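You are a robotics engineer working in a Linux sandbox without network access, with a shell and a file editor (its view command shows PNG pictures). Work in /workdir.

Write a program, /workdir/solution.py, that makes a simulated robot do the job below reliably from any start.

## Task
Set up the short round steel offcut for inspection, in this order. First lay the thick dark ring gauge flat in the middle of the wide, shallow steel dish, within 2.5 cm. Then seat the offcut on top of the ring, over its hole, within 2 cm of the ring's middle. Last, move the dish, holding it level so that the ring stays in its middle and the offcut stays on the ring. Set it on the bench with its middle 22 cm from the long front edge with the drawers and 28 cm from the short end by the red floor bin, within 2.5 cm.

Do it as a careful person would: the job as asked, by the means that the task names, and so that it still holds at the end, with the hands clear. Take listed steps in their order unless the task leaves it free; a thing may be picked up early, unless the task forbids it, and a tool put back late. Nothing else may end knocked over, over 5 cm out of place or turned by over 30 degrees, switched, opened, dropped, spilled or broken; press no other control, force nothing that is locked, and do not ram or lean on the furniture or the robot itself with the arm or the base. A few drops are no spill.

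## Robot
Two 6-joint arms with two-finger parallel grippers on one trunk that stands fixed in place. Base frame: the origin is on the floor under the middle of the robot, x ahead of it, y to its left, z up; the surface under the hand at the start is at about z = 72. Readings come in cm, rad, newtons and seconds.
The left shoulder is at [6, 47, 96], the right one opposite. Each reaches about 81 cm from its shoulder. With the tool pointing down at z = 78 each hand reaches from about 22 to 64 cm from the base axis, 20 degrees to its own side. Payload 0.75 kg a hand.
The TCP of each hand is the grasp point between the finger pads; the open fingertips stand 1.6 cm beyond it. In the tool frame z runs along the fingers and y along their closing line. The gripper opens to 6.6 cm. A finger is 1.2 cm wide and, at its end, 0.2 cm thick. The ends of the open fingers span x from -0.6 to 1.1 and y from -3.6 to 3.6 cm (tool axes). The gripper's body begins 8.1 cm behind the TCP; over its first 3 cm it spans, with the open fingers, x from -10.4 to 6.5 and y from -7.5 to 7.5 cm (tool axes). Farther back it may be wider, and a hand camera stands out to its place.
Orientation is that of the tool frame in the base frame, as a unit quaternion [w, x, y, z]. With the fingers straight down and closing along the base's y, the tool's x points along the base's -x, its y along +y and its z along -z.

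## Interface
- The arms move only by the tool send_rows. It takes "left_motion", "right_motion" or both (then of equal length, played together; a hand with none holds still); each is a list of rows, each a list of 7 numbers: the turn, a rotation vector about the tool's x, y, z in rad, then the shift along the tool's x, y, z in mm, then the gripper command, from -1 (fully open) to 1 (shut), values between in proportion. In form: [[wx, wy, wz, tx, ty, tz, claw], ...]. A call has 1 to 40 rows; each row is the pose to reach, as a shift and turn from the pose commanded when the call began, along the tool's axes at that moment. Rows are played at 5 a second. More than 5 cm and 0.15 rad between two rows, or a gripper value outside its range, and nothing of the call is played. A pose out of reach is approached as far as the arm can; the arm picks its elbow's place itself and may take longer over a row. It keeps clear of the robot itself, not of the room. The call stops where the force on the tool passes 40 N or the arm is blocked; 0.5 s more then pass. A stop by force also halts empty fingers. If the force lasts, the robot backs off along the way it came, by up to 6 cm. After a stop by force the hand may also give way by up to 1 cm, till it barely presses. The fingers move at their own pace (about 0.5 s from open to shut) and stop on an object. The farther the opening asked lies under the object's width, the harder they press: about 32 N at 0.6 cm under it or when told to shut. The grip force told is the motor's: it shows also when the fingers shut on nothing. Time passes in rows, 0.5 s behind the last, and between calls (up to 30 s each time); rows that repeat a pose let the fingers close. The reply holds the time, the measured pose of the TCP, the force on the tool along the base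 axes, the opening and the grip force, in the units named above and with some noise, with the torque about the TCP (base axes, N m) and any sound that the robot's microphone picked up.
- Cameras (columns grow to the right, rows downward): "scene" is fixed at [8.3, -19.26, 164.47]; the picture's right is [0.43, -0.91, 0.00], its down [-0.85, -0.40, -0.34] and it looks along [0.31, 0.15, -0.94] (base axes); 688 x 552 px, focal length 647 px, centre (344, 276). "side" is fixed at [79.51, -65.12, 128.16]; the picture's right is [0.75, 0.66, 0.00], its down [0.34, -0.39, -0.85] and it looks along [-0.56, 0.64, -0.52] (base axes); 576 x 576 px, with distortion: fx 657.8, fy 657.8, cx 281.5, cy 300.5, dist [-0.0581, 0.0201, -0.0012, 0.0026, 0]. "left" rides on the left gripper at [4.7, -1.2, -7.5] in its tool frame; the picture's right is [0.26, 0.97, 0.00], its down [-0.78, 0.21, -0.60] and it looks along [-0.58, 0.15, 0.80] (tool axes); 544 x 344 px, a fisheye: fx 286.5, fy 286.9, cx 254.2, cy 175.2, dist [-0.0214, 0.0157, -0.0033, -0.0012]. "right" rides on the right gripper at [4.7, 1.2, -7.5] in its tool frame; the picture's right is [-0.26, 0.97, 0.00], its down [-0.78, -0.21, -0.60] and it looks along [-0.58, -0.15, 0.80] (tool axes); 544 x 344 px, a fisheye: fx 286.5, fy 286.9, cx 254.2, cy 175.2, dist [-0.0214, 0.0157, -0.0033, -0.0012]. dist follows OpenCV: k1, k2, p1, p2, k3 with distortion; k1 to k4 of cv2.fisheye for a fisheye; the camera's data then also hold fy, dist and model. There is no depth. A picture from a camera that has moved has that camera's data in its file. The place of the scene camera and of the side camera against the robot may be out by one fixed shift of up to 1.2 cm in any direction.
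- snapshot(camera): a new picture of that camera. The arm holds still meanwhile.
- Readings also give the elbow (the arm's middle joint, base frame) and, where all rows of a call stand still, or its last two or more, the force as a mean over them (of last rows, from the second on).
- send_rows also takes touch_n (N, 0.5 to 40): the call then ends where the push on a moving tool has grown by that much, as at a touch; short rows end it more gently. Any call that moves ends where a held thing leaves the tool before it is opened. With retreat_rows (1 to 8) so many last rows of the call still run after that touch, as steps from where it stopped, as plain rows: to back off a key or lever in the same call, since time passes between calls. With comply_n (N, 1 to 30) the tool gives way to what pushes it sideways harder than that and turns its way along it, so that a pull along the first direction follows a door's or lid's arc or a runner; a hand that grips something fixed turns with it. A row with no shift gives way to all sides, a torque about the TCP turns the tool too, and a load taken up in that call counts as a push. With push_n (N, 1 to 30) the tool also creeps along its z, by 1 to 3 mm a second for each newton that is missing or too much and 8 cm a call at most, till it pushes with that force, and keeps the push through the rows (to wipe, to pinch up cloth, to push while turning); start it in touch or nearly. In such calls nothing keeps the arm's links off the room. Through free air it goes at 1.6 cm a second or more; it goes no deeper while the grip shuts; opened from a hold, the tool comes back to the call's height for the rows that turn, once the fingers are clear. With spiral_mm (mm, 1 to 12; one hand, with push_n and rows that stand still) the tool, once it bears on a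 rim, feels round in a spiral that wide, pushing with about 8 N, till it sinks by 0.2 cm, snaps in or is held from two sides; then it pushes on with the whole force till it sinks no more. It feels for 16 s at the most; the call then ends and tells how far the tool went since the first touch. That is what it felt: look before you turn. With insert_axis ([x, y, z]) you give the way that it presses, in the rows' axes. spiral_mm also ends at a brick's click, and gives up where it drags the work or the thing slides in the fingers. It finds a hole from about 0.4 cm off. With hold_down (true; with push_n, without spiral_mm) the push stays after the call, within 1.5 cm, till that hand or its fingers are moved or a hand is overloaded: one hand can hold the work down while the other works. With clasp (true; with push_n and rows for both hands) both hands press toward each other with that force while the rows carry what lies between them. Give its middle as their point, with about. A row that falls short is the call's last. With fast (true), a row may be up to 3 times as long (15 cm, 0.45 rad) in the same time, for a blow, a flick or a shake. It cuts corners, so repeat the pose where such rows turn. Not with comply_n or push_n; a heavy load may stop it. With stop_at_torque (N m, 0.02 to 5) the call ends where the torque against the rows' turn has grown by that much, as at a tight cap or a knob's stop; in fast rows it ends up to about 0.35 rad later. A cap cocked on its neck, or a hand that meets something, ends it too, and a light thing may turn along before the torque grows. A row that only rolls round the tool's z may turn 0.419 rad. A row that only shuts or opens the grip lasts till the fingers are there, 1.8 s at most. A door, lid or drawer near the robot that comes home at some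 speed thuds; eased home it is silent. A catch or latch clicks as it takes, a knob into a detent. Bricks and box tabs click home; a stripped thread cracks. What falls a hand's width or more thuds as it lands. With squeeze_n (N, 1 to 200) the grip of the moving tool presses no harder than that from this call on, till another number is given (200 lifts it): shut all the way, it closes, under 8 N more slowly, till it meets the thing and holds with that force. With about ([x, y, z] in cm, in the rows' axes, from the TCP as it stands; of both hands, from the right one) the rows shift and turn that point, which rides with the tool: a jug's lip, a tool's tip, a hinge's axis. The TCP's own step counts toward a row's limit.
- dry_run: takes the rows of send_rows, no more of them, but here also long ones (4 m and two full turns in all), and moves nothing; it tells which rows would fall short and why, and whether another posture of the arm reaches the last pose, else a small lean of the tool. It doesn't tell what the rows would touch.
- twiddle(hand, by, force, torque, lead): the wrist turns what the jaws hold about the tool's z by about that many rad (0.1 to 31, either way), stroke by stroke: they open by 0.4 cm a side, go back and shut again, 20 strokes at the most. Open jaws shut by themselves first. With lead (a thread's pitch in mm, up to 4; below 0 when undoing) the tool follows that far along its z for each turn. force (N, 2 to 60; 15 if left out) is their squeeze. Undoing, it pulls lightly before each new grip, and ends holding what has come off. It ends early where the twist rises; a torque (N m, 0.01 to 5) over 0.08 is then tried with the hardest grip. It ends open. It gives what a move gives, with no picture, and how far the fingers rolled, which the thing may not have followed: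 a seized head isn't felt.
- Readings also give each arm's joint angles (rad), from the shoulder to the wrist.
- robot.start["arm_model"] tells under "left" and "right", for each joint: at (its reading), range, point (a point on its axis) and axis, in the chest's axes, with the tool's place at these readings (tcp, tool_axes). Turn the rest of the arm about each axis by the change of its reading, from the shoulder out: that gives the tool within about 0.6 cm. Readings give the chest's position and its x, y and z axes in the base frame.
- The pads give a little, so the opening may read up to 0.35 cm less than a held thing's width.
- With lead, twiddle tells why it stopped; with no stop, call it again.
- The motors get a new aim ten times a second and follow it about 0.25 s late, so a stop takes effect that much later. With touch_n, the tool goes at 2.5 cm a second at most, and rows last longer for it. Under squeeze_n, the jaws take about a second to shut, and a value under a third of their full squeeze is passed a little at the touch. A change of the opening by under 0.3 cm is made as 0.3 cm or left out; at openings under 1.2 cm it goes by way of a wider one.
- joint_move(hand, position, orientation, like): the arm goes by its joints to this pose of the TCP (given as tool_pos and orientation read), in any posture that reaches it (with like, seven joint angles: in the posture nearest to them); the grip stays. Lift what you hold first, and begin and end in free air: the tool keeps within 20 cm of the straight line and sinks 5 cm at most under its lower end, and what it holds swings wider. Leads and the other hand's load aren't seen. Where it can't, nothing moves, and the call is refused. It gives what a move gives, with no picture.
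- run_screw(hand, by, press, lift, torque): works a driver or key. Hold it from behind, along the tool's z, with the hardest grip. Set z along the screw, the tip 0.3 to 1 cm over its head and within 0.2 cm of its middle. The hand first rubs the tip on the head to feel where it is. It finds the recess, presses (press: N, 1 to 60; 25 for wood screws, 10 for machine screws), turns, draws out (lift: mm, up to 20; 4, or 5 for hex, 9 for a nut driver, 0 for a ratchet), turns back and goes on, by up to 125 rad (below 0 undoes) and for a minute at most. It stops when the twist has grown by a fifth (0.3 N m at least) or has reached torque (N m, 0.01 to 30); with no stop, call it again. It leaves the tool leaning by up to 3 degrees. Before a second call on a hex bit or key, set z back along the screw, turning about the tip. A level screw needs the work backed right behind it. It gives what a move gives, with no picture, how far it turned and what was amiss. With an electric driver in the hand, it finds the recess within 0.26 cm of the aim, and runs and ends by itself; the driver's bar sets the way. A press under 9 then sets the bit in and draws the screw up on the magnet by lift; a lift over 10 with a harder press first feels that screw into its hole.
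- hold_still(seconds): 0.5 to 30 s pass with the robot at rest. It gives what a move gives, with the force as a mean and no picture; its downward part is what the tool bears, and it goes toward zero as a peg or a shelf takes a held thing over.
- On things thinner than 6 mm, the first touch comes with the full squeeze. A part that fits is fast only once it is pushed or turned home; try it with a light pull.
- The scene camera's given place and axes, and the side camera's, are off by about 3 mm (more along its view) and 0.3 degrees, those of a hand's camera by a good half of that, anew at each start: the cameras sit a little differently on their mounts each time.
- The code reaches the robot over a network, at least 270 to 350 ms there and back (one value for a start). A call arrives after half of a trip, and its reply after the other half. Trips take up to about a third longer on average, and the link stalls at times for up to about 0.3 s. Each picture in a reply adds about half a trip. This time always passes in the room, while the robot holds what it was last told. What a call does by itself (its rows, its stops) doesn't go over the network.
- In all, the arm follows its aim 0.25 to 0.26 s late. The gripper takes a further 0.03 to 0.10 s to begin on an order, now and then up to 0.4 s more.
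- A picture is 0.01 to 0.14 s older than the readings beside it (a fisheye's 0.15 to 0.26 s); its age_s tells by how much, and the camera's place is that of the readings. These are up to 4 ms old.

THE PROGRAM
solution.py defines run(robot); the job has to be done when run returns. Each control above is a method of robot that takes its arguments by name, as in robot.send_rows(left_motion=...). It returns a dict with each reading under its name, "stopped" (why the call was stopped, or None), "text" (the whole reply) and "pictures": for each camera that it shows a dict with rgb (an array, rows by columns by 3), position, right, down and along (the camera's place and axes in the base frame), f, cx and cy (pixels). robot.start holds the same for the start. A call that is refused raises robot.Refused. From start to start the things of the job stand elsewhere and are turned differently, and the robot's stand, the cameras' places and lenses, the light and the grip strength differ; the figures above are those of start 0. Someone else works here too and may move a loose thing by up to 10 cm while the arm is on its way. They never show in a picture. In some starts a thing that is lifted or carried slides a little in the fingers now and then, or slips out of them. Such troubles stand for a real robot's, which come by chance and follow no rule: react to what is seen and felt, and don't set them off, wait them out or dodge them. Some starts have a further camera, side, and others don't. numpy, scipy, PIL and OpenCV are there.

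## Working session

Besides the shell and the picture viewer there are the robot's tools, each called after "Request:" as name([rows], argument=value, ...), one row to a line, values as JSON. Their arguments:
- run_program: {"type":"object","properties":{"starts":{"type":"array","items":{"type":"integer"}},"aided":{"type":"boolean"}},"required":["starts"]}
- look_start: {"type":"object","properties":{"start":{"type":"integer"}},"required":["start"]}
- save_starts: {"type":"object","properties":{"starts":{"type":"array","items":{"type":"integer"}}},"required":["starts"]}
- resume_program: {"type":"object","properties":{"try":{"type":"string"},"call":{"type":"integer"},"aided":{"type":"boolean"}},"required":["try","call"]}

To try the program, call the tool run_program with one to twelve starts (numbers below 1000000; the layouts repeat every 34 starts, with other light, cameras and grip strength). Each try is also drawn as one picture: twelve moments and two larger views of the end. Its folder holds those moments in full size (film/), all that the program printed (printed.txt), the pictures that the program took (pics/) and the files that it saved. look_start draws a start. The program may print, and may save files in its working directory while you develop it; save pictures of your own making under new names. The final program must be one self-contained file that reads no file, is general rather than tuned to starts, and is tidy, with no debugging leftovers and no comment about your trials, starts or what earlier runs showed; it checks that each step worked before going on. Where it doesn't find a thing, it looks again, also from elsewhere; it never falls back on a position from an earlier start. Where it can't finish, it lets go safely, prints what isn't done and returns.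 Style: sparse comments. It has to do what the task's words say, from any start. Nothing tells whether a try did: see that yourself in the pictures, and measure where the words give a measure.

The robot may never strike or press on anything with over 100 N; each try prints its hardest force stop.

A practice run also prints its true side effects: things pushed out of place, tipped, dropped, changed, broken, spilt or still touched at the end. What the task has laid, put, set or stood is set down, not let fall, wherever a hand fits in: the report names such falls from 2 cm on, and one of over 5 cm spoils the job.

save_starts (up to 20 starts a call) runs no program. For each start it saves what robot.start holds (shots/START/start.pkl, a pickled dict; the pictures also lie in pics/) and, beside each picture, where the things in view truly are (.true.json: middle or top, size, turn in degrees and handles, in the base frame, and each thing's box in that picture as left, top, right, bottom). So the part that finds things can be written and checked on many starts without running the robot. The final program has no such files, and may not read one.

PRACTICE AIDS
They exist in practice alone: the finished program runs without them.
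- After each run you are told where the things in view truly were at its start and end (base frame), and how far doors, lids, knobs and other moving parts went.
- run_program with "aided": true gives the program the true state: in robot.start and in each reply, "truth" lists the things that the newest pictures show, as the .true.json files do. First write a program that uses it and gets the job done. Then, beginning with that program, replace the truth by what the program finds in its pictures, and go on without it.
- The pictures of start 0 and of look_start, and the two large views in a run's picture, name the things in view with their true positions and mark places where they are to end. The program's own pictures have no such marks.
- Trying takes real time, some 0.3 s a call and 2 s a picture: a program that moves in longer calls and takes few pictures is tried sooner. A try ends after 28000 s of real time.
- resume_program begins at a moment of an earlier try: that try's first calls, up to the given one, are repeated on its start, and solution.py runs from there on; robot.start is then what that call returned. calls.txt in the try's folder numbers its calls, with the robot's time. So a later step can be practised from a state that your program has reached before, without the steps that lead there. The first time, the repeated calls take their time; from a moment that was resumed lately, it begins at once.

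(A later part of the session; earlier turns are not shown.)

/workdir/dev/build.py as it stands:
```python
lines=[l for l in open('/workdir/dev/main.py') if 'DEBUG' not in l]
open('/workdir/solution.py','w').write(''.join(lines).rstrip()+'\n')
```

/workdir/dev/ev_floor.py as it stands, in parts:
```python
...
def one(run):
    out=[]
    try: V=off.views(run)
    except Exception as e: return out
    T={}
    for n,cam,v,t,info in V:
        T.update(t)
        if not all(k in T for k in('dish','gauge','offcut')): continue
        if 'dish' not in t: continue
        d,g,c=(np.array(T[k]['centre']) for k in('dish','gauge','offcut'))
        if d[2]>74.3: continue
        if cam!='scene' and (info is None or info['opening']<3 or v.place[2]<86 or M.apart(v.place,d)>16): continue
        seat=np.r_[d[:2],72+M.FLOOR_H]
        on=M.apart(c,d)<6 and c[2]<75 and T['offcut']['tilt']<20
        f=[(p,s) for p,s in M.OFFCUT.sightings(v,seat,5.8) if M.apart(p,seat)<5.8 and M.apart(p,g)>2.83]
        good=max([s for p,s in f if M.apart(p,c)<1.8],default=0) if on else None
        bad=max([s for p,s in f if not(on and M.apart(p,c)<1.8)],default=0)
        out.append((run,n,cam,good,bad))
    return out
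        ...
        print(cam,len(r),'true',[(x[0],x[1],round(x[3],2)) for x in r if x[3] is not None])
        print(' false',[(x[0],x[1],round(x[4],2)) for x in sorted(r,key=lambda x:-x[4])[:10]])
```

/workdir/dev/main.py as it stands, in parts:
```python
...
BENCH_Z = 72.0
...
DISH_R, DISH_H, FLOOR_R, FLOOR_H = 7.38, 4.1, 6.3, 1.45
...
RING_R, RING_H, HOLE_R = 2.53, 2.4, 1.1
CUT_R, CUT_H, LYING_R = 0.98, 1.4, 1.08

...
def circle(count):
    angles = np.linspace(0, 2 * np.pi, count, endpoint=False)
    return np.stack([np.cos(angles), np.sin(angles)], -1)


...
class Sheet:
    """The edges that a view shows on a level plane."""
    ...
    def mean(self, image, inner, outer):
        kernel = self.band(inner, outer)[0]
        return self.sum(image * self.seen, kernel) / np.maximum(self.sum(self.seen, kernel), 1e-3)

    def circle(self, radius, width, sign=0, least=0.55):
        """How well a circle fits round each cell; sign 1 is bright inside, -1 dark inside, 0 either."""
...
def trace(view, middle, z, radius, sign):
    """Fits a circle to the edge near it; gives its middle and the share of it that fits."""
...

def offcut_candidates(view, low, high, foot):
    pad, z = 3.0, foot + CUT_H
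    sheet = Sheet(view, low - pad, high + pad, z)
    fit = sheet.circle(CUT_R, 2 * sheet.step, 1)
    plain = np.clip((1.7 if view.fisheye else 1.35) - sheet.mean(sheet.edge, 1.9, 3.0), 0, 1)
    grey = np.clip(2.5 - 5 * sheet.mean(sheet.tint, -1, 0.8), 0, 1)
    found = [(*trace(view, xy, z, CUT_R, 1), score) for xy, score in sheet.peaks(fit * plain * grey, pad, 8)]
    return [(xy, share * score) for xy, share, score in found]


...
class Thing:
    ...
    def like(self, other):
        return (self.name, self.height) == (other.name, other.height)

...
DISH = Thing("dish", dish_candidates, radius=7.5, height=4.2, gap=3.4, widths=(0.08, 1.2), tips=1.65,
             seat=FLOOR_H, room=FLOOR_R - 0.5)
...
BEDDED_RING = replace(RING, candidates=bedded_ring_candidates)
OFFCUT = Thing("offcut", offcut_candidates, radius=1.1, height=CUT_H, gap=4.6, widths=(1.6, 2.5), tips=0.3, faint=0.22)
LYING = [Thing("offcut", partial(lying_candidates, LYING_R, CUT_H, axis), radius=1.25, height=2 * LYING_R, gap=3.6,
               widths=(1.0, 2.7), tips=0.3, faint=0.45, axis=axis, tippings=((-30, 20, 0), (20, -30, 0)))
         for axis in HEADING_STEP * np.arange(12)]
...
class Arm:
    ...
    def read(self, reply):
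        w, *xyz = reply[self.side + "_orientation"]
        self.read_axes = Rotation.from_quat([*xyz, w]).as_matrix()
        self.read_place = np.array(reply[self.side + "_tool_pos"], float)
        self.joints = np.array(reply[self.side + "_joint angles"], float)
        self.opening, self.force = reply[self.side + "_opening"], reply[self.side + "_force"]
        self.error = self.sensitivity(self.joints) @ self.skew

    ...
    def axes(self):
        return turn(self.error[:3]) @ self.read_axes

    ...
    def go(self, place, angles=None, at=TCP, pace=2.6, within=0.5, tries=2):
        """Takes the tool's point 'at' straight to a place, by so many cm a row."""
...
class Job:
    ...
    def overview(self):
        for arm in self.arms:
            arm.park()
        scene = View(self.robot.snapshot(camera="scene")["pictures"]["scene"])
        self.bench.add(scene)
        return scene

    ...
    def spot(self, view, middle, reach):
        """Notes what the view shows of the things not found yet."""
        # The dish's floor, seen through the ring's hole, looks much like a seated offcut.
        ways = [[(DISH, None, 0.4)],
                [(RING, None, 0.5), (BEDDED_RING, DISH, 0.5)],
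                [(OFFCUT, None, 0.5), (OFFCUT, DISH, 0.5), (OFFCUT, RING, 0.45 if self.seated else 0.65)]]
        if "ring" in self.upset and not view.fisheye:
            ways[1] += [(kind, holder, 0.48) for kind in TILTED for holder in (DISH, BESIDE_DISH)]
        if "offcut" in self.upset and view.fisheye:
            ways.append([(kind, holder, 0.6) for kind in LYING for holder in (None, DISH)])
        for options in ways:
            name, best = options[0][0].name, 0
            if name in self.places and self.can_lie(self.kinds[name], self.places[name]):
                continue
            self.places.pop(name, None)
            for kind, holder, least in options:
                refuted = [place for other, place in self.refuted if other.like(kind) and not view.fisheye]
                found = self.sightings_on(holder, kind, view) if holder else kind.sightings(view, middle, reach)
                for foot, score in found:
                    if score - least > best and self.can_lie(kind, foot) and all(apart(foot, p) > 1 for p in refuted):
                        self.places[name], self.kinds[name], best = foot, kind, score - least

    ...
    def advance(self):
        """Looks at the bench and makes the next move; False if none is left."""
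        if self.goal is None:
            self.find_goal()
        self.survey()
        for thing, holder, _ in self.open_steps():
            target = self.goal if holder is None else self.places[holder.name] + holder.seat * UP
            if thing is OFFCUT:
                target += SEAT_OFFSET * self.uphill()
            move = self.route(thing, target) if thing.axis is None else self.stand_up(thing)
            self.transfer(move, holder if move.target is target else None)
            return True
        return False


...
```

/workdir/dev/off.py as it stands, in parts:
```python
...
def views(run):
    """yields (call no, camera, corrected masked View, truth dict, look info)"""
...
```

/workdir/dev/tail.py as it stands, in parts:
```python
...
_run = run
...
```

```bash
cd /workdir/dev && cat > ev_parts.py <<'EOF'
import off,numpy as np,main as M
V=off.views('036_start59')
for n,cam,v,t,info in V:
    if n not in(67,69,75,81,87,113): continue
    xy=np.array([28.55,-44.88]); z=72+M.FLOOR_H+M.CUT_H
    s=M.Sheet(v,xy-4,xy+4,z); m=int(3.5/s.step); c=np.s_[m:-m,m:-m]
    row=[]
    for r in(0.98,0.93,0.88):
        f=s.circle(r,2*s.step,1)[c]; row.append((r,round(float(f.max()),2)))
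    f0=s.circle(0.98,0.25,0)[c]
    k=s.edge.shape[0]//2
    print(n,cam,row,'unsigned',round(float(f0.max()),2),'plain',round(float(1.7-s.mean(s.edge,1.9,3.0)[k,k]),2),'trace',[round(M.trace(v,xy,z,r,1)[1],2) for r in(0.98,0.9)])
EOF
python3 ev_parts.py
```

```text
67 right [(0.98, 0.4), (0.93, 0.8), (0.88, 0.93)] unsigned 0.8 plain 1.2 trace [np.float64(0.71), np.float64(0.96)]
69 right [(0.98, 0.44), (0.93, 0.73), (0.88, 0.88)] unsigned 0.7 plain 1.2 trace [np.float64(0.94), np.float64(0.94)]
75 right [(0.98, 0.73), (0.93, 0.82), (0.88, 0.9)] unsigned 0.7 plain 1.4 trace [np.float64(0.64), np.float64(0.71)]
81 right [(0.98, 0.0), (0.93, 0.0), (0.88, 0.0)] unsigned 0.0 plain 1.7 trace [np.float64(0.0), np.float64(0.0)]
87 right [(0.98, 0.0), (0.93, 0.0), (0.88, 0.0)] unsigned 0.0 plain 1.7 trace [np.float64(0.0), np.float64(0.0)]
113 right [(0.98, 0.48), (0.93, 0.82), (0.88, 0.95)] unsigned 0.79 plain 1.07 trace [np.float64(0.71), np.float64(0.67)]
```

```bash
cd /workdir/dev && cp main.py main_v8.py && python3 - <<'EOF'
s=open('main.py').read()
def rep(a,b):
    global s
    assert s.count(a)==1,(a,s.count(a)); s=s.replace(a,b)
rep("CUT_R, CUT_H, LYING_R = 0.98, 1.4, 1.08","CUT_R, CUT_H, FACE_R, LYING_R = 0.98, 1.4, 0.89, 1.08")
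rep("def offcut_candidates(view, low, high, foot):","def offcut_candidates(view, low, high, foot, radius=CUT_R):")
rep("fit = sheet.circle(CUT_R, 2 * sheet.step, 1)","fit = sheet.circle(radius, 2 * sheet.step, 1)")
rep("found = [(*trace(view, xy, z, CUT_R, 1), score)","found = [(*trace(view, xy, z, radius, 1), score)")
rep("""tips=0.3, faint=0.22)
""","""tips=0.3, faint=0.22)
FALLEN = replace(OFFCUT, candidates=partial(offcut_candidates, radius=FACE_R))  # on a bright floor only its face shows
""")
rep("""        if "offcut" in self.upset and view.fisheye:
""","""        if "offcut" in self.upset and view.fisheye:
            ways[2].append((FALLEN, DISH, 0.6))
""")
rep("""            if thing is OFFCUT:
                target +=""","""            if thing.like(OFFCUT):
                target +=""")
open('main.py','w').write(s)
EOF
sed -e 's/M.OFFCUT.sightings/M.FALLEN.sightings/' -e "s/T\['offcut'\]\['tilt'\]<20/abs(T['offcut']['tilt']-90)>70/" -e "s/if cam!='scene' and (info/if cam=='scene' or (info/" ev_floor.py > ev_floor2.py && sed -i "s/out.append((run,n,cam,good,bad))/out.append((run,n,cam,good,bad,np.round(c-d,1).tolist(),T['offcut']['tilt'],np.round(g-d,1).tolist()))/; s/\[(x\[0\],x\[1\],round(x\[4\],2)) for x in sorted(r,key=lambda x:-x\[4\])\[:10\]\]/*[f'\\\\n {x[0]} {x[1]} {x[4]:.2f} {x[5:]}' for x in sorted(r,key=lambda x:-x[4])[:16]]/" ev_floor2.py && python3 ev_floor2.py | sed 's/np.float64//g'
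```

```text
scene 0 true []
 false
hand 1105 true [('025_start63', 64, (0.62)), ('025_start63', 69, (0.94)), ('025_start63', 72, (0.74)), ('025_start66', 59, (0.19)), ('025_start66', 65, 0), ('025_start66', 67, (0.11)), ('036_start59', 62, (0.95)), ('036_start59', 67, (0.9)), ('036_start59', 69, (0.83)), ('036_start59', 75, (0.48)), ('036_start59', 77, 0), ('036_start59', 79, (0.86)), ('036_start59', 103, (0.76)), ('036_start59', 109, (0.46)), ('036_start59', 111, 0), ('036_start59', 113, (0.87)), ('036_start59', 138, (0.83)), ('036_start59', 144, (0.48)), ('036_start59', 146, 0), ('036_start59', 148, (0.88))]
 false 
 027_start78 189 0.50 ([0.8, -1.5, 2.4], 0, [0.2, -0.4, 0.5]) 
 026_start59 77 0.49 ([-0.9, -3.0, 0.4], 90, [-0.4, 0.2, 0.5]) 
 033_start80 64 0.46 ([-2.6, 20.1, -1.4], 0, [-10.5, 15.7, 0.4]) 
 033_start80 98 0.45 ([-2.6, 20.1, -1.4], 0, [-10.5, 15.7, 0.4]) 
 027_start83 127 0.43 ([0.8, -1.1, 2.4], 0, [0.8, 0.0, 0.5]) 
 026_start46 79 0.37 ([-2.0, -2.5, 0.4], 90, [0.2, 0.0, 0.5]) 
 030_start210 334 0.36 ([2.5, 2.4, 2.4], 7, [2.5, 2.5, 0.5]) 
 031_start80 120 0.35 ([-2.6, 20.0, -1.4], 0, [-1.4, 1.8, 1.8]) 
 030_start204 102 0.35 ([-0.1, -0.9, 2.4], 0, [0.2, -0.3, 0.5]) 
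 034_start46 278 0.35 ([-3.1, 20.9, -1.4], 0, [-0.7, 4.1, 1.8]) 
 027_start70 117 0.34 ([0.5, -0.7, 2.4], 0, [0.4, 0.1, 0.5]) 
 031_start80 53 0.34 ([-2.6, 20.0, -1.4], 0, [-1.4, 1.8, 1.8]) 
 033_start82 191 0.33 ([-10.4, 35.2, -1.4], 0, [3.3, 16.2, 0.4]) 
 036_start56 59 0.33 ([-2.8, 0.3, 0.4], 90, [0.4, -0.1, 0.5]) 
 033_start82 156 0.33 ([-10.4, 35.2, -1.4], 0, [0.4, 1.3, 0.5]) 
 026_start56 72 0.32 ([-3.0, 0.6, 0.4], 90, [0.6, 0.2, 0.5])
```

```bash
cd /workdir/dev && cat main.py tail.py exp_d.py > ../solution.py && python3 -c "import ast;ast.parse(open('/workdir/solution.py').read())" && awk 'length>120 && !/DEBUG/' main.py
```

```text
(no output)
```

Request:
run_program(starts=[59,63,66,47,52], aided=true)

```text
start 59: the program ran to its end; ended at 384 s after 186 calls; force stops 0; side effects: none; picture: runs/037_start59/film.png
truly, at the start (base frame, cm): thread ring gauge middle [41.8, -13.0, 73.2], turned -109.0 degrees; steel parts dish middle [29.8, -41.9, 74.1], turned 141.0 degrees; steel offcut middle [31.2, -10.5, 72.7], turned 153.0 degrees; steel bench top top [54.0, -55.0, 72.0], turned -180.0 degrees; bolt middle [54.0, -11.7, 72.9], turned 180.0 degrees; green start button middle [66.6, -36.0, 79.1], slid to -0.0 (shut 0.0, open 0.4); outfeed switch middle [66.6, -29.0, 79.7], turned to 0.0 degrees (shut 0.0, open 60.0); black stop button middle [66.6, -42.5, 79.1], slid to -0.0 (shut 0.0, open 0.4); left bench drawer middle [37.5, -5.0, 60.3], slid to 0.0 (shut 0.0, open 38.0)
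truly, at the end (base frame, cm): thread ring gauge middle [30.2, -41.9, 74.6], turned -106.0 degrees; steel parts dish middle [29.8, -41.9, 74.1], turned 141.0 degrees; steel offcut middle [30.0, -42.7, 76.5], turned -5.0 degrees; steel bench top top [54.0, -55.0, 72.0], turned -180.0 degrees; red emergency stop middle [68.0, -56.3, 80.9], slid to 0.0 (shut 0.0, open 0.6); blue reset button middle [66.6, -49.0, 79.1], slid to -0.0 (shut 0.0, open 0.4); black stop button middle [66.6, -42.5, 79.1], slid to -0.0 (shut 0.0, open 0.4); green start button middle [66.6, -36.0, 79.1], slid to -0.0 (shut 0.0, open 0.4)
truly, parts that move: green start button slides from 0 (shut) to 4 (open) mm: -0 at the start, -0 to -0 on the way, -0 at the end; outfeed switch turns from 0 (shut) to 60 (open) degrees: 0 at the start, 0 to 0 on the way, 0 at the end; black stop button slides from 0 (shut) to 4 (open) mm: -0 at the start, -0 to -0 on the way, -0 at the end; left bench drawer slides from 0 (shut) to 380 (open) mm: 0 at the start, 0 to 0 on the way, 0 at the end; red emergency stop slides from 0 (shut) to 6 (open) mm: 0 at the start, 0 to 0 on the way, 0 at the end; blue reset button slides from 0 (shut) to 4 (open) mm: -0 at the start, -0 to -0 on the way, -0 at the end; infeed switch turns from 0 (shut) to 60 (open) degrees: 0 at the start, 0 to 0 on the way, 0 at the end; coolant pump switch turns from 0 (shut) to 60 (open) degrees: 60 at the start, 60 to 60 on the way, 60 at the end
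Setback: the right arm stopped in row 5 (right hand): the held thing left the tool; the commanded pose is now the measured one.
Setback: the ring is not where it was.
mis-seat 267
Not done: move the dish to its place.
RESULT ring 0.4 offcut 0.8 tilt 0 goal 60.0 most dish tilt 0

start 63: the program ran to its end; ended at 290 s after 148 calls; force stops 0; side effects: none; picture: runs/037_start63/film.png
truly, at the start (base frame, cm): thread ring gauge middle [49.3, -7.9, 73.2], turned 126.0 degrees; steel parts dish middle [45.2, -32.6, 74.1], turned -10.0 degrees; steel offcut middle [30.4, -2.1, 72.7], turned -38.0 degrees; steel bench top top [54.0, -65.0, 72.0], turned 180.0 degrees; infeed switch middle [66.6, -32.0, 79.7], turned to 0.0 degrees (shut 0.0, open 60.0); outfeed switch middle [66.6, -39.0, 79.7], turned to 0.0 degrees (shut 0.0, open 60.0); bolt middle [54.0, 1.7, 72.9], turned 180.0 degrees; green start button middle [66.6, -46.0, 79.1], slid to -0.0 (shut 0.0, open 0.4); black stop button middle [66.6, -52.5, 79.1], slid to -0.0 (shut 0.0, open 0.4); coolant pump switch middle [76.5, -32.0, 79.7], turned to 60.0 degrees (shut 0.0, open 60.0); work lamp switch middle [76.5, -39.0, 79.7], turned to 60.0 degrees (shut 0.0, open 60.0); white jog dies button middle [76.5, -46.0, 79.1], slid to -0.0 (shut 0.0, open 0.4); left bench drawer middle [37.5, -15.0, 60.3], slid to 0.0 (shut 0.0, open 38.0); bronze drive nut middle [71.0, -15.0, 74.0], turned 180.0 degrees; grey jog pusher button middle [76.5, -52.5, 79.1], slid to -0.0 (shut 0.0, open 0.4); bronze drive nut middle [71.0, 2.0, 74.0], turned -140.0 degrees
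truly, at the end (base frame, cm): thread ring gauge middle [46.0, -32.3, 74.6], turned 110.0 degrees; steel parts dish middle [45.2, -32.6, 74.1], turned -10.0 degrees; steel offcut middle [45.7, -33.0, 76.5], turned 26.0 degrees; steel bench top top [54.0, -65.0, 72.0], turned 180.0 degrees; red emergency stop middle [68.0, -66.3, 80.9], slid to 0.0 (shut 0.0, open 0.6); green start button middle [66.6, -46.0, 79.1], slid to -0.0 (shut 0.0, open 0.4); outfeed switch middle [66.6, -39.0, 79.7], turned to 0.0 degrees (shut 0.0, open 60.0)
truly, parts that move: infeed switch turns from 0 (shut) to 60 (open) degrees: 0 at the start, 0 to 0 on the way, 0 at the end; outfeed switch turns from 0 (shut) to 60 (open) degrees: 0 at the start, 0 to 0 on the way, 0 at the end; green start button slides from 0 (shut) to 4 (open) mm: -0 at the start, -0 to -0 on the way, -0 at the end; black stop button slides from 0 (shut) to 4 (open) mm: -0 at the start, -0 to -0 on the way, -0 at the end; coolant pump switch turns from 0 (shut) to 60 (open) degrees: 60 at the start, 60 to 60 on the way, 60 at the end; work lamp switch turns from 0 (shut) to 60 (open) degrees: 60 at the start, 60 to 60 on the way, 60 at the end; white jog dies button slides from 0 (shut) to 4 (open) mm: -0 at the start, -0 to -0 on the way, -0 at the end; left bench drawer slides from 0 (shut) to 380 (open) mm: 0 at the start, 0 to 0 on the way, 0 at the end
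mis-seat 174
Not done: move the dish to its place.
RESULT ring 0.9 offcut 0.8 tilt 0 goal 39.8 most dish tilt 0

start 66: the program ran to its end; ended at 318 s after 154 calls; force stops 0; side effects: none; picture: runs/037_start66/film.png
truly, at the start (base frame, cm): thread ring gauge middle [45.6, -10.4, 73.2], turned -29.0 degrees; steel parts dish middle [29.9, -24.3, 74.1], turned -99.0 degrees; steel offcut middle [37.2, -3.1, 72.7], turned 153.0 degrees; steel bench top top [54.0, -65.0, 72.0], turned -180.0 degrees; infeed switch middle [66.6, -32.0, 79.7], turned to 0.0 degrees (shut 0.0, open 60.0); bolt middle [54.0, -1.0, 72.9], turned 180.0 degrees; outfeed switch middle [66.6, -39.0, 79.7], turned to 0.0 degrees (shut 0.0, open 60.0); green start button middle [66.6, -46.0, 79.1], slid to -0.0 (shut 0.0, open 0.4); left bench drawer middle [37.5, -15.0, 60.3], slid to 0.0 (shut 0.0, open 38.0)
truly, at the end (base frame, cm): thread ring gauge middle [30.3, -24.6, 74.6], turned -32.0 degrees; steel parts dish middle [29.9, -24.3, 74.1], turned -99.0 degrees; steel offcut middle [30.4, -25.2, 76.5], turned -23.0 degrees; steel bench top top [54.0, -65.0, 72.0], turned -180.0 degrees; red emergency stop middle [68.0, -66.3, 80.9], slid to 0.0 (shut 0.0, open 0.6); outfeed switch middle [66.6, -39.0, 79.7], turned to 0.0 degrees (shut 0.0, open 60.0)
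truly, parts that move: infeed switch turns from 0 (shut) to 60 (open) degrees: 0 at the start, 0 to 0 on the way, 0 at the end; outfeed switch turns from 0 (shut) to 60 (open) degrees: 0 at the start, 0 to 0 on the way, 0 at the end; green start button slides from 0 (shut) to 4 (open) mm: -0 at the start, -0 to -0 on the way, -0 at the end; left bench drawer slides from 0 (shut) to 380 (open) mm: 0 at the start, 0 to 0 on the way, 0 at the end; blue reset button slides from 0 (shut) to 4 (open) mm: -0 at the start, -0 to -0 on the way, -0 at the end; black stop button slides from 0 (shut) to 4 (open) mm: -0 at the start, -0 to -0 on the way, -0 at the end; yellow zero button slides from 0 (shut) to 4 (open) mm: -0 at the start, -0 to -0 on the way, -0 at the end; grey jog pusher button slides from 0 (shut) to 4 (open) mm: -0 at the start, -0 to -0 on the way, -0 at the end
mis-seat 76
Not done: move the dish to its place.
RESULT ring 0.5 offcut 0.6 tilt 180 goal 33.2 most dish tilt 0

start 47: the program ran to its end; ended at 292 s after 151 calls; force stops 0; side effects: none; picture: runs/037_start47/film.png
truly, at the start (base frame, cm): thread ring gauge middle [48.8, -4.2, 73.2], turned -50.0 degrees; steel parts dish middle [57.8, -31.6, 74.1], turned 16.0 degrees; steel offcut middle [51.8, 2.4, 72.7], turned 132.0 degrees; outfeed switch middle [71.6, -34.0, 79.7], turned to 0.0 degrees (shut 0.0, open 60.0); green start button middle [71.6, -41.0, 79.1], slid to -0.0 (shut 0.0, open 0.4); infeed switch middle [71.6, -27.0, 79.7], turned to 0.0 degrees (shut 0.0, open 60.0); black stop button middle [71.6, -47.5, 79.1], slid to -0.0 (shut 0.0, open 0.4); blue reset button middle [71.6, -54.0, 79.1], slid to -0.0 (shut 0.0, open 0.4); left bench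 drawer middle [42.5, -10.0, 60.3], slid to 0.0 (shut 0.0, open 38.0); red emergency stop middle [73.0, -61.3, 80.9], slid to 0.0 (shut 0.0, open 0.6); work lamp switch middle [81.5, -34.0, 79.7], turned to 60.0 degrees (shut 0.0, open 60.0); white jog dies button middle [81.5, -41.0, 79.1], slid to -0.0 (shut 0.0, open 0.4); coolant pump switch middle [81.5, -27.0, 79.7], turned to 60.0 degrees (shut 0.0, open 60.0)
truly, at the end (base frame, cm): thread ring gauge middle [58.3, -31.5, 74.6], turned -80.0 degrees; steel parts dish middle [57.8, -31.6, 74.1], turned 16.0 degrees; steel offcut middle [58.1, -32.0, 76.5], turned 73.0 degrees; steel bench top top [59.0, -60.0, 72.0], turned 180.0 degrees; red emergency stop middle [73.0, -61.3, 80.9], slid to 0.0 (shut 0.0, open 0.6); black stop button middle [71.6, -47.5, 79.1], slid to -0.0 (shut 0.0, open 0.4); green start button middle [71.6, -41.0, 79.1], slid to -0.0 (shut 0.0, open 0.4)
truly, parts that move: outfeed switch turns from 0 (shut) to 60 (open) degrees: 0 at the start, 0 to 0 on the way, 0 at the end; green start button slides from 0 (shut) to 4 (open) mm: -0 at the start, -0 to -0 on the way, -0 at the end; infeed switch turns from 0 (shut) to 60 (open) degrees: 0 at the start, 0 to 0 on the way, 0 at the end; black stop button slides from 0 (shut) to 4 (open) mm: -0 at the start, -0 to -0 on the way, -0 at the end; blue reset button slides from 0 (shut) to 4 (open) mm: -0 at the start, -0 to -0 on the way, -0 at the end; left bench drawer slides from 0 (shut) to 380 (open) mm: 0 at the start, 0 to 0 on the way, 0 at the end; red emergency stop slides from 0 (shut) to 6 (open) mm: 0 at the start, 0 to 0 on the way, 0 at the end; work lamp switch turns from 0 (shut) to 60 (open) degrees: 60 at the start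, 60 to 60 on the way, 60 at the end
Setback: the ring is not where it was.
mis-seat 136
Not done: move the dish to its place.
RESULT ring 0.5 offcut 0.5 tilt 0 goal 45.2 most dish tilt 0

start 52: the program ran to its end; ended at 291 s after 144 calls; force stops 0; side effects: none; picture: runs/037_start52/film.png
truly, at the start (base frame, cm): thread ring gauge middle [33.6, -13.2, 73.2], turned 101.0 degrees; steel parts dish middle [47.5, -47.3, 74.1], turned -104.0 degrees; steel offcut middle [37.8, -23.0, 72.7], turned 61.0 degrees; steel bench top top [49.0, -60.0, 72.0], turned -180.0 degrees; green start button middle [61.6, -41.0, 79.1], slid to -0.0 (shut 0.0, open 0.4); bolt middle [49.0, -21.0, 72.9], turned 180.0 degrees; outfeed switch middle [61.6, -34.0, 79.7], turned to 0.0 degrees (shut 0.0, open 60.0); black stop button middle [61.6, -47.5, 79.1], slid to -0.0 (shut 0.0, open 0.4); blue reset button middle [61.6, -54.0, 79.1], slid to -0.0 (shut 0.0, open 0.4); infeed switch middle [61.6, -27.0, 79.7], turned to 0.0 degrees (shut 0.0, open 60.0); red emergency stop middle [63.0, -61.3, 80.9], slid to 0.0 (shut 0.0, open 0.6)
truly, at the end (base frame, cm): thread ring gauge middle [47.9, -47.4, 74.6], turned 56.0 degrees; steel parts dish middle [47.5, -47.3, 74.1], turned -103.0 degrees; steel offcut middle [47.9, -48.1, 76.5], turned -2.0 degrees; steel bench top top [49.0, -60.0, 72.0], turned -180.0 degrees; red emergency stop middle [63.0, -61.3, 80.9], slid to 0.0 (shut 0.0, open 0.6); blue reset button middle [61.6, -54.0, 79.1], slid to -0.0 (shut 0.0, open 0.4); black stop button middle [61.6, -47.5, 79.1], slid to -0.0 (shut 0.0, open 0.4); green start button middle [61.6, -41.0, 79.1], slid to -0.0 (shut 0.0, open 0.4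); yellow zero button middle [71.5, -54.0, 79.1], slid to -0.0 (shut 0.0, open 0.4); outfeed switch middle [61.6, -34.0, 79.7], turned to 0.0 degrees (shut 0.0, open 60.0); grey jog pusher button middle [71.5, -47.5, 79.1], slid to -0.0 (shut 0.0, open 0.4); white jog dies button middle [71.5, -41.0, 79.1], slid to -0.0 (shut 0.0, open 0.4); gauge jaw middle [73.0, -76.0, 76.1], slid to 0.0 (shut 0.0, open 10.0)
truly, parts that move: green start button slides from 0 (shut) to 4 (open) mm: -0 at the start, -0 to -0 on the way, -0 at the end; outfeed switch turns from 0 (shut) to 60 (open) degrees: 0 at the start, 0 to 0 on the way, 0 at the end; black stop button slides from 0 (shut) to 4 (open) mm: -0 at the start, -0 to -0 on the way, -0 at the end; blue reset button slides from 0 (shut) to 4 (open) mm: -0 at the start, -0 to -0 on the way, -0 at the end; infeed switch turns from 0 (shut) to 60 (open) degrees: 0 at the start, 0 to 0 on the way, 0 at the end; red emergency stop slides from 0 (shut) to 6 (open) mm: 0 at the start, 0 to 0 on the way, 0 at the end; yellow zero button slides from 0 (shut) to 4 (open) mm: -0 at the start, -0 to -0 on the way, -0 at the end; grey jog pusher button slides from 0 (shut) to 4 (open) mm: -0 at the start, -0 to -0 on the way, -0 at the end
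mis-seat 182
Not done: move the dish to its place.
RESULT ring 0.4 offcut 0.7 tilt 0 goal 60.4 most dish tilt 0
```

```bash
cd /workdir && for s in 59 63 66 47 52; do echo == $s; grep -E "^route|survey|mis-seat" runs/037_start$s/dbg.txt | sed -n '/mis-seat/,$p' | cut -c1-150; done; cd dev && cp main.py main_v9.py && python3 build.py && cp ../solution.py final_v9.py && python3 -m pyflakes ../solution.py 2>&1 | head; grep -c DEBUG ../solution.py; awk 'length>120' ../solution.py; wc -l ../solution.py; tail -25 ../solution.py
```

```text
== 59
mis-seat 267
 survey {'dish': [29.9, -40.5, 72.0], 'ring': [30.1, -40.5, 73.4], 'offcut': [30.0, -44.4, 73.4]}
route right lying [ 30. -44.  73.] [ 36. -16.  72.] [[90, -5, 0], [45, -5, 0]] 1.7
 survey {'dish': [29.8, -40.4, 72.0], 'ring': [30.1, -40.6, 73.4], 'offcut': [36.2, -16.2, 72.0]}
route right lying [ 36. -16.  72.] [ 31.  -16.   72.6] [[45, 20, 0], [45, -30, 0]] 2.2
 survey {'dish': [29.8, -40.4, 72.0], 'ring': [30.1, -40.6, 73.4], 'offcut': [32.9, -14.5, 72.0]}
route right dish [ 30. -40.  72.] [40.  9. 72.] [[0, 0, 18], [-15, 0, 18]] 4.7
route right offcut [ 33. -14.  72.] [ 30. -41.  76.] [[45, 0, 0], [15, 0, 0]] 0.1
== 63
mis-seat 174
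 survey {'dish': [44.7, -31.9, 72.0], 'ring': [45.5, -31.7, 73.4], 'offcut': [42.3, -30.9, 73.4]}
route right lying [ 42. -31.  73.] [ 42. -16.  72.] [[-15, 0, 0], [45, 0, 0]] 3.2
 survey {'dish': [44.7, -31.9, 72.0], 'ring': [45.6, -31.6, 73.4], 'offcut': [41.8, -15.1, 72.0]}
route right lying [ 42. -15.  72.] [ 31.  -16.   72.6] [[45, 20, 0], [45, -30, 0]] 1.6
 survey {'dish': [44.8, -31.9, 72.0], 'ring': [45.6, -31.7, 73.4], 'offcut': [32.3, -14.4, 72.0]}
route right dish [ 45. -32.  72.] [40.  9. 72.] [[-30, 0, 18], [-30, 0, 18]] 1.0
route right offcut [ 32. -14.  72.] [ 45. -32.  76.] [[45, 0, 0], [30, 0, 0]] 0.1
== 66
mis-seat 76
 survey {'dish': [30.8, -24.4, 72.0], 'ring': [31.5, -24.7, 73.4], 'offcut': [33.0, -21.3, 73.4]}
route right lying [ 33. -21.  73.] [ 42. -10.  72.] [[60, 5, 0], [45, 5, 0]] 1.7
 survey {'dish': [30.8, -24.4, 72.0], 'ring': [31.4, -24.8, 73.4], 'offcut': [42.3, -10.1, 72.0]}
route right lying [ 42. -10.  72.] [ 42.  -10.   72.6] [[15, 20, 0], [-60, -30, 0]] 2.3
 survey {'dish': [30.8, -24.4, 72.0], 'ring': [31.4, -24.8, 73.4], 'offcut': [43.0, -11.7, 72.0]}
route right dish [ 31. -24.  72.] [40.  9. 72.] [[0, 0, 18], [-30, 0, 18]] 2.3
route right offcut [ 43. -12.  72.] [ 31. -26.  76.] [[45, 5, 0], [45, 5, 0]] 0.1
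== 47
mis-seat 136
 survey {'dish': [58.8, -32.3, 72.0], 'ring': [59.4, -32.3, 73.4], 'offcut': [57.8, -30.6, 75.9]}
route right dish [ 59. -32.  72.] [40.  9. 72.] [[-45, 0, 18], [-30, 0, 18]] 2.1
route right offcut [ 58. -31.  76.] [ 59. -33.  76.] [[15, 10, 0], [15, 10, 0]] 0.4
== 52
mis-seat 182
 survey {'dish': [46.4, -47.2, 72.0], 'ring': [46.9, -47.4, 73.4], 'offcut': [43.5, -46.9, 73.4]}
route right lying [ 44. -47.  73.] [ 36. -16.  72.] [[0, 0, 0], [45, 0, 0]] 2.9
 survey {'dish': [46.4, -47.2, 72.0], 'ring': [46.8, -47.4, 73.4], 'offcut': [36.3, -15.8, 72.0]}
route right lying [ 36. -16.  72.] [ 31.  -16.   72.6] [[45, 20, 0], [15, -30, 0]] 1.9
 survey {'dish': [46.4, -47.2, 72.0], 'ring': [46.8, -47.4, 73.4], 'offcut': [32.8, -15.7, 72.0]}
route right dish [ 46. -47.  72.] [40.  9. 72.] [[-30, 0, 18], [-30, 0, 18]] 4.7
route right offcut [ 33. -16.  72.] [ 46. -48.  76.] [[45, 0, 0], [0, 0, 0]] 0.1
python3.13: No module named pyflakes
0
1178 ../solution.py
            if thing.like(OFFCUT):
                target += SEAT_OFFSET * self.uphill()
            move = self.route(thing, target) if thing.axis is None else self.stand_up(thing)
            self.transfer(move, holder if move.target is target else None)
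            return True
        return False


def run(robot):
    job, setbacks = Job(robot), []
    for _ in range(ROUNDS):
        try:
            if not job.advance():
                break
            setbacks.clear()
        except Setback as setback:
            print(f"Setback: {setback}.")
            setbacks.append(setback)
            if len(setbacks) == RETRIES or sum(isinstance(s, Missing) for s in setbacks) == SEARCHES:
                break
    for arm in job.arms:
        with suppress(Setback):
            arm.park()
    left = [words for _, _, words in job.open_steps()]
    print("Not done: " + "; ".join(left) + "." if left else "Done.")
```

```bash
cd /workdir/dev && cat > exp_h.py <<'EOF'

def experiment(R):
    aim, calls = Job.aim, []
    def aim2(self, move, holder):
        target = aim(self, move, holder)
        if holder is BEDDED_RING:
            calls.append(1)
            if len(calls) == 1:
                way = move.arm.axes[:, 0] * (1, 1, 0); way /= np.linalg.norm(way); way *= -1
                over = np.r_[self.places['dish'][:2], target[2] + 0.8] + 4.5 * way
                move.arm.go(over, None, move.at, pace=0.8, within=0.15)
                target = np.r_[over[:2], BENCH_Z + FLOOR_H]; print('on the floor')
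        return target
    Job.aim = aim2
    adv = Job.advance
    def advance(self):
        if self.goal is None: self.overview(); self.goal = np.array([40.0, 9, 72])
        if len(calls) > 1: return False
        try: return adv(self)
        finally: print('kind', 'FALLEN' if self.kinds.get('offcut') is FALLEN else 'other')
    Job.advance = advance
    _run(R)
EOF
cat main.py tail.py exp_h.py > ../solution.py
```

```text
(no output)
```

Request:
run_program(starts=[59,63,66,41], aided=true)

```text
start 59: the program ran to its end; ended at 168 s after 92 calls; force stops 0; side effects: none; picture: runs/038_start59/film.png
truly, at the start (base frame, cm): thread ring gauge middle [41.8, -13.0, 73.2], turned -109.0 degrees; steel parts dish middle [29.8, -41.9, 74.1], turned 141.0 degrees; steel offcut middle [31.2, -10.5, 72.7], turned 153.0 degrees; steel bench top top [54.0, -55.0, 72.0], turned -180.0 degrees; bolt middle [54.0, -11.7, 72.9], turned 180.0 degrees; green start button middle [66.6, -36.0, 79.1], slid to -0.0 (shut 0.0, open 0.4); outfeed switch middle [66.6, -29.0, 79.7], turned to 0.0 degrees (shut 0.0, open 60.0); black stop button middle [66.6, -42.5, 79.1], slid to -0.0 (shut 0.0, open 0.4); left bench drawer middle [37.5, -5.0, 60.3], slid to 0.0 (shut 0.0, open 38.0)
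truly, at the end (base frame, cm): thread ring gauge middle [30.1, -41.9, 74.6], turned -135.0 degrees; steel parts dish middle [29.8, -41.9, 74.1], turned 141.0 degrees; steel offcut middle [30.0, -42.8, 76.5], turned 109.0 degrees; steel bench top top [54.0, -55.0, 72.0], turned -180.0 degrees; red emergency stop middle [68.0, -56.3, 80.9], slid to 0.0 (shut 0.0, open 0.6); blue reset button middle [66.6, -49.0, 79.1], slid to -0.0 (shut 0.0, open 0.4); black stop button middle [66.6, -42.5, 79.1], slid to -0.0 (shut 0.0, open 0.4); green start button middle [66.6, -36.0, 79.1], slid to -0.0 (shut 0.0, open 0.4)
truly, parts that move: green start button slides from 0 (shut) to 4 (open) mm: -0 at the start, -0 to -0 on the way, -0 at the end; outfeed switch turns from 0 (shut) to 60 (open) degrees: 0 at the start, 0 to 0 on the way, 0 at the end; black stop button slides from 0 (shut) to 4 (open) mm: -0 at the start, -0 to -0 on the way, -0 at the end; left bench drawer slides from 0 (shut) to 380 (open) mm: 0 at the start, 0 to 0 on the way, 0 at the end; red emergency stop slides from 0 (shut) to 6 (open) mm: 0 at the start, 0 to 0 on the way, 0 at the end; blue reset button slides from 0 (shut) to 4 (open) mm: -0 at the start, -0 to -0 on the way, -0 at the end; infeed switch turns from 0 (shut) to 60 (open) degrees: 0 at the start, 0 to 0 on the way, 0 at the end; coolant pump switch turns from 0 (shut) to 60 (open) degrees: 60 at the start, 60 to 60 on the way, 60 at the end
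kind other
on the floor
kind other
kind other
Not done: move the dish to its place.
RESULT ring 0.3 offcut 0.9 tilt 0 goal 60.0 most dish tilt 0

start 63: the program ran to its end; ended at 204 s after 107 calls; force stops 0; side effects: none; picture: runs/038_start63/film.png
truly, at the start (base frame, cm): thread ring gauge middle [49.3, -7.9, 73.2], turned 126.0 degrees; steel parts dish middle [45.2, -32.6, 74.1], turned -10.0 degrees; steel offcut middle [30.4, -2.1, 72.7], turned -38.0 degrees; steel bench top top [54.0, -65.0, 72.0], turned 180.0 degrees; infeed switch middle [66.6, -32.0, 79.7], turned to 0.0 degrees (shut 0.0, open 60.0); outfeed switch middle [66.6, -39.0, 79.7], turned to 0.0 degrees (shut 0.0, open 60.0); bolt middle [54.0, 1.7, 72.9], turned 180.0 degrees; green start button middle [66.6, -46.0, 79.1], slid to -0.0 (shut 0.0, open 0.4); black stop button middle [66.6, -52.5, 79.1], slid to -0.0 (shut 0.0, open 0.4); coolant pump switch middle [76.5, -32.0, 79.7], turned to 60.0 degrees (shut 0.0, open 60.0); work lamp switch middle [76.5, -39.0, 79.7], turned to 60.0 degrees (shut 0.0, open 60.0); white jog dies button middle [76.5, -46.0, 79.1], slid to -0.0 (shut 0.0, open 0.4); left bench drawer middle [37.5, -15.0, 60.3], slid to 0.0 (shut 0.0, open 38.0); bronze drive nut middle [71.0, -15.0, 74.0], turned 180.0 degrees; grey jog pusher button middle [76.5, -52.5, 79.1], slid to -0.0 (shut 0.0, open 0.4); bronze drive nut middle [71.0, 2.0, 74.0], turned -140.0 degrees
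truly, at the end (base frame, cm): thread ring gauge middle [45.7, -32.2, 74.6], turned 102.0 degrees; steel parts dish middle [45.2, -32.6, 74.1], turned -10.0 degrees; steel offcut middle [45.3, -33.1, 76.5], turned -68.0 degrees; steel bench top top [54.0, -65.0, 72.0], turned 180.0 degrees; red emergency stop middle [68.0, -66.3, 80.9], slid to 0.0 (shut 0.0, open 0.6); green start button middle [66.6, -46.0, 79.1], slid to -0.0 (shut 0.0, open 0.4); outfeed switch middle [66.6, -39.0, 79.7], turned to 0.0 degrees (shut 0.0, open 60.0)
truly, parts that move: infeed switch turns from 0 (shut) to 60 (open) degrees: 0 at the start, 0 to 0 on the way, 0 at the end; outfeed switch turns from 0 (shut) to 60 (open) degrees: 0 at the start, 0 to 0 on the way, 0 at the end; green start button slides from 0 (shut) to 4 (open) mm: -0 at the start, -0 to -0 on the way, -0 at the end; black stop button slides from 0 (shut) to 4 (open) mm: -0 at the start, -0 to -0 on the way, -0 at the end; coolant pump switch turns from 0 (shut) to 60 (open) degrees: 60 at the start, 60 to 60 on the way, 60 at the end; work lamp switch turns from 0 (shut) to 60 (open) degrees: 60 at the start, 60 to 60 on the way, 60 at the end; white jog dies button slides from 0 (shut) to 4 (open) mm: -0 at the start, -0 to -0 on the way, -0 at the end; left bench drawer slides from 0 (shut) to 380 (open) mm: 0 at the start, 0 to 0 on the way, 0 at the end
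kind other
Setback: the ring is not where it was.
kind other
on the floor
kind other
kind FALLEN
Not done: seat the offcut on the ring; move the dish to its place.
RESULT ring 0.6 offcut 1.0 tilt 0 goal 39.8 most dish tilt 0

start 66: the program ran to its end; ended at 200 s after 100 calls; force stops 0; side effects: none; picture: runs/038_start66/film.png
truly, at the start (base frame, cm): thread ring gauge middle [45.6, -10.4, 73.2], turned -29.0 degrees; steel parts dish middle [29.9, -24.3, 74.1], turned -99.0 degrees; steel offcut middle [37.2, -3.1, 72.7], turned 153.0 degrees; steel bench top top [54.0, -65.0, 72.0], turned -180.0 degrees; infeed switch middle [66.6, -32.0, 79.7], turned to 0.0 degrees (shut 0.0, open 60.0); bolt middle [54.0, -1.0, 72.9], turned 180.0 degrees; outfeed switch middle [66.6, -39.0, 79.7], turned to 0.0 degrees (shut 0.0, open 60.0); green start button middle [66.6, -46.0, 79.1], slid to -0.0 (shut 0.0, open 0.4); left bench drawer middle [37.5, -15.0, 60.3], slid to 0.0 (shut 0.0, open 38.0)
truly, at the end (base frame, cm): thread ring gauge middle [30.1, -24.0, 74.6], turned -18.0 degrees; steel parts dish middle [30.0, -24.3, 74.1], turned -100.0 degrees; steel offcut middle [30.0, -25.0, 76.5], turned 151.0 degrees; steel bench top top [54.0, -65.0, 72.0], turned -180.0 degrees; red emergency stop middle [68.0, -66.3, 80.9], slid to 0.0 (shut 0.0, open 0.6); outfeed switch middle [66.6, -39.0, 79.7], turned to 0.0 degrees (shut 0.0, open 60.0)
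truly, parts that move: infeed switch turns from 0 (shut) to 60 (open) degrees: 0 at the start, 0 to 0 on the way, 0 at the end; outfeed switch turns from 0 (shut) to 60 (open) degrees: 0 at the start, 0 to 0 on the way, 0 at the end; green start button slides from 0 (shut) to 4 (open) mm: -0 at the start, -0 to -0 on the way, -0 at the end; left bench drawer slides from 0 (shut) to 380 (open) mm: 0 at the start, 0 to 0 on the way, 0 at the end; blue reset button slides from 0 (shut) to 4 (open) mm: -0 at the start, -0 to -0 on the way, -0 at the end; black stop button slides from 0 (shut) to 4 (open) mm: -0 at the start, -0 to -0 on the way, -0 at the end; yellow zero button slides from 0 (shut) to 4 (open) mm: -0 at the start, -0 to -0 on the way, -0 at the end; grey jog pusher button slides from 0 (shut) to 4 (open) mm: -0 at the start, -0 to -0 on the way, -0 at the end
kind other
Setback: the ring is not where it was.
kind other
on the floor
kind other
kind FALLEN
Not done: seat the offcut on the ring; move the dish to its place.
RESULT ring 0.3 offcut 1.0 tilt 0 goal 33.2 most dish tilt 0

start 41: the program ran to its end; ended at 164 s after 87 calls; force stops 0; side effects: none; picture: runs/038_start41/film.png
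truly, at the start (base frame, cm): thread ring gauge middle [37.7, -13.9, 73.2], turned -179.0 degrees; steel parts dish middle [29.8, -31.5, 74.1], turned 163.0 degrees; steel offcut middle [30.2, -16.8, 72.7], turned -12.0 degrees; bolt middle [49.0, -9.8, 72.9], turned 180.0 degrees; bronze drive nut middle [65.0, -2.0, 74.0], turned -160.0 degrees; outfeed switch middle [61.6, -34.0, 79.7], turned to 0.0 degrees (shut 0.0, open 60.0); green start button middle [61.6, -41.0, 79.1], slid to -0.0 (shut 0.0, open 0.4); infeed switch middle [61.6, -27.0, 79.7], turned to 0.0 degrees (shut 0.0, open 60.0); bronze drive nut middle [66.0, 7.0, 74.0], turned -140.0 degrees; bronze drive nut middle [66.0, -10.0, 74.0], turned 180.0 degrees; black stop button middle [61.6, -47.5, 79.1], slid to -0.0 (shut 0.0, open 0.4); blue reset button middle [61.6, -54.0, 79.1], slid to -0.0 (shut 0.0, open 0.4)
truly, at the end (base frame, cm): thread ring gauge middle [30.3, -31.2, 74.6], turned 168.0 degrees; steel parts dish middle [30.1, -31.8, 74.1], turned 160.0 degrees; steel offcut middle [30.3, -32.2, 76.5], turned -34.0 degrees; black stop button middle [61.6, -47.5, 79.1], slid to -0.0 (shut 0.0, open 0.4); green start button middle [61.6, -41.0, 79.1], slid to -0.0 (shut 0.0, open 0.4); outfeed switch middle [61.6, -34.0, 79.7], turned to 0.0 degrees (shut 0.0, open 60.0); grey jog pusher button middle [71.5, -47.5, 79.1], slid to -0.0 (shut 0.0, open 0.4); gauge jaw middle [73.0, -76.0, 76.1], slid to 0.0 (shut 0.0, open 10.0); white jog dies button middle [71.5, -41.0, 79.1], slid to -0.0 (shut 0.0, open 0.4)
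truly, parts that move: outfeed switch turns from 0 (shut) to 60 (open) degrees: 0 at the start, 0 to 0 on the way, 0 at the end; green start button slides from 0 (shut) to 4 (open) mm: -0 at the start, -0 to -0 on the way, -0 at the end; infeed switch turns from 0 (shut) to 60 (open) degrees: 0 at the start, 0 to 0 on the way, 0 at the end; black stop button slides from 0 (shut) to 4 (open) mm: -0 at the start, -0 to -0 on the way, -0 at the end; blue reset button slides from 0 (shut) to 4 (open) mm: -0 at the start, -0 to -0 on the way, -0 at the end; red emergency stop slides from 0 (shut) to 6 (open) mm: 0 at the start, 0 to 0 on the way, 0 at the end; yellow zero button slides from 0 (shut) to 4 (open) mm: -0 at the start, -0 to -0 on the way, -0 at the end; grey jog pusher button slides from 0 (shut) to 4 (open) mm: -0 at the start, -0 to -0 on the way, -0 at the end
kind other
on the floor
kind other
kind FALLEN
Not done: seat the offcut on the ring; move the dish to its place.
RESULT ring 0.6 offcut 1.0 tilt 0 goal 44.2 most dish tilt 0
```

```bash
cd /workdir/dev && python3 build.py && cmp ../solution.py final_v9.py && python3 -c "import ast;ast.parse(open('/workdir/solution.py').read())" && grep -nE "open\(|pickle|truth|DEBUG|HOOK|_LOG" ../solution.py
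```

```text
(no output)
```

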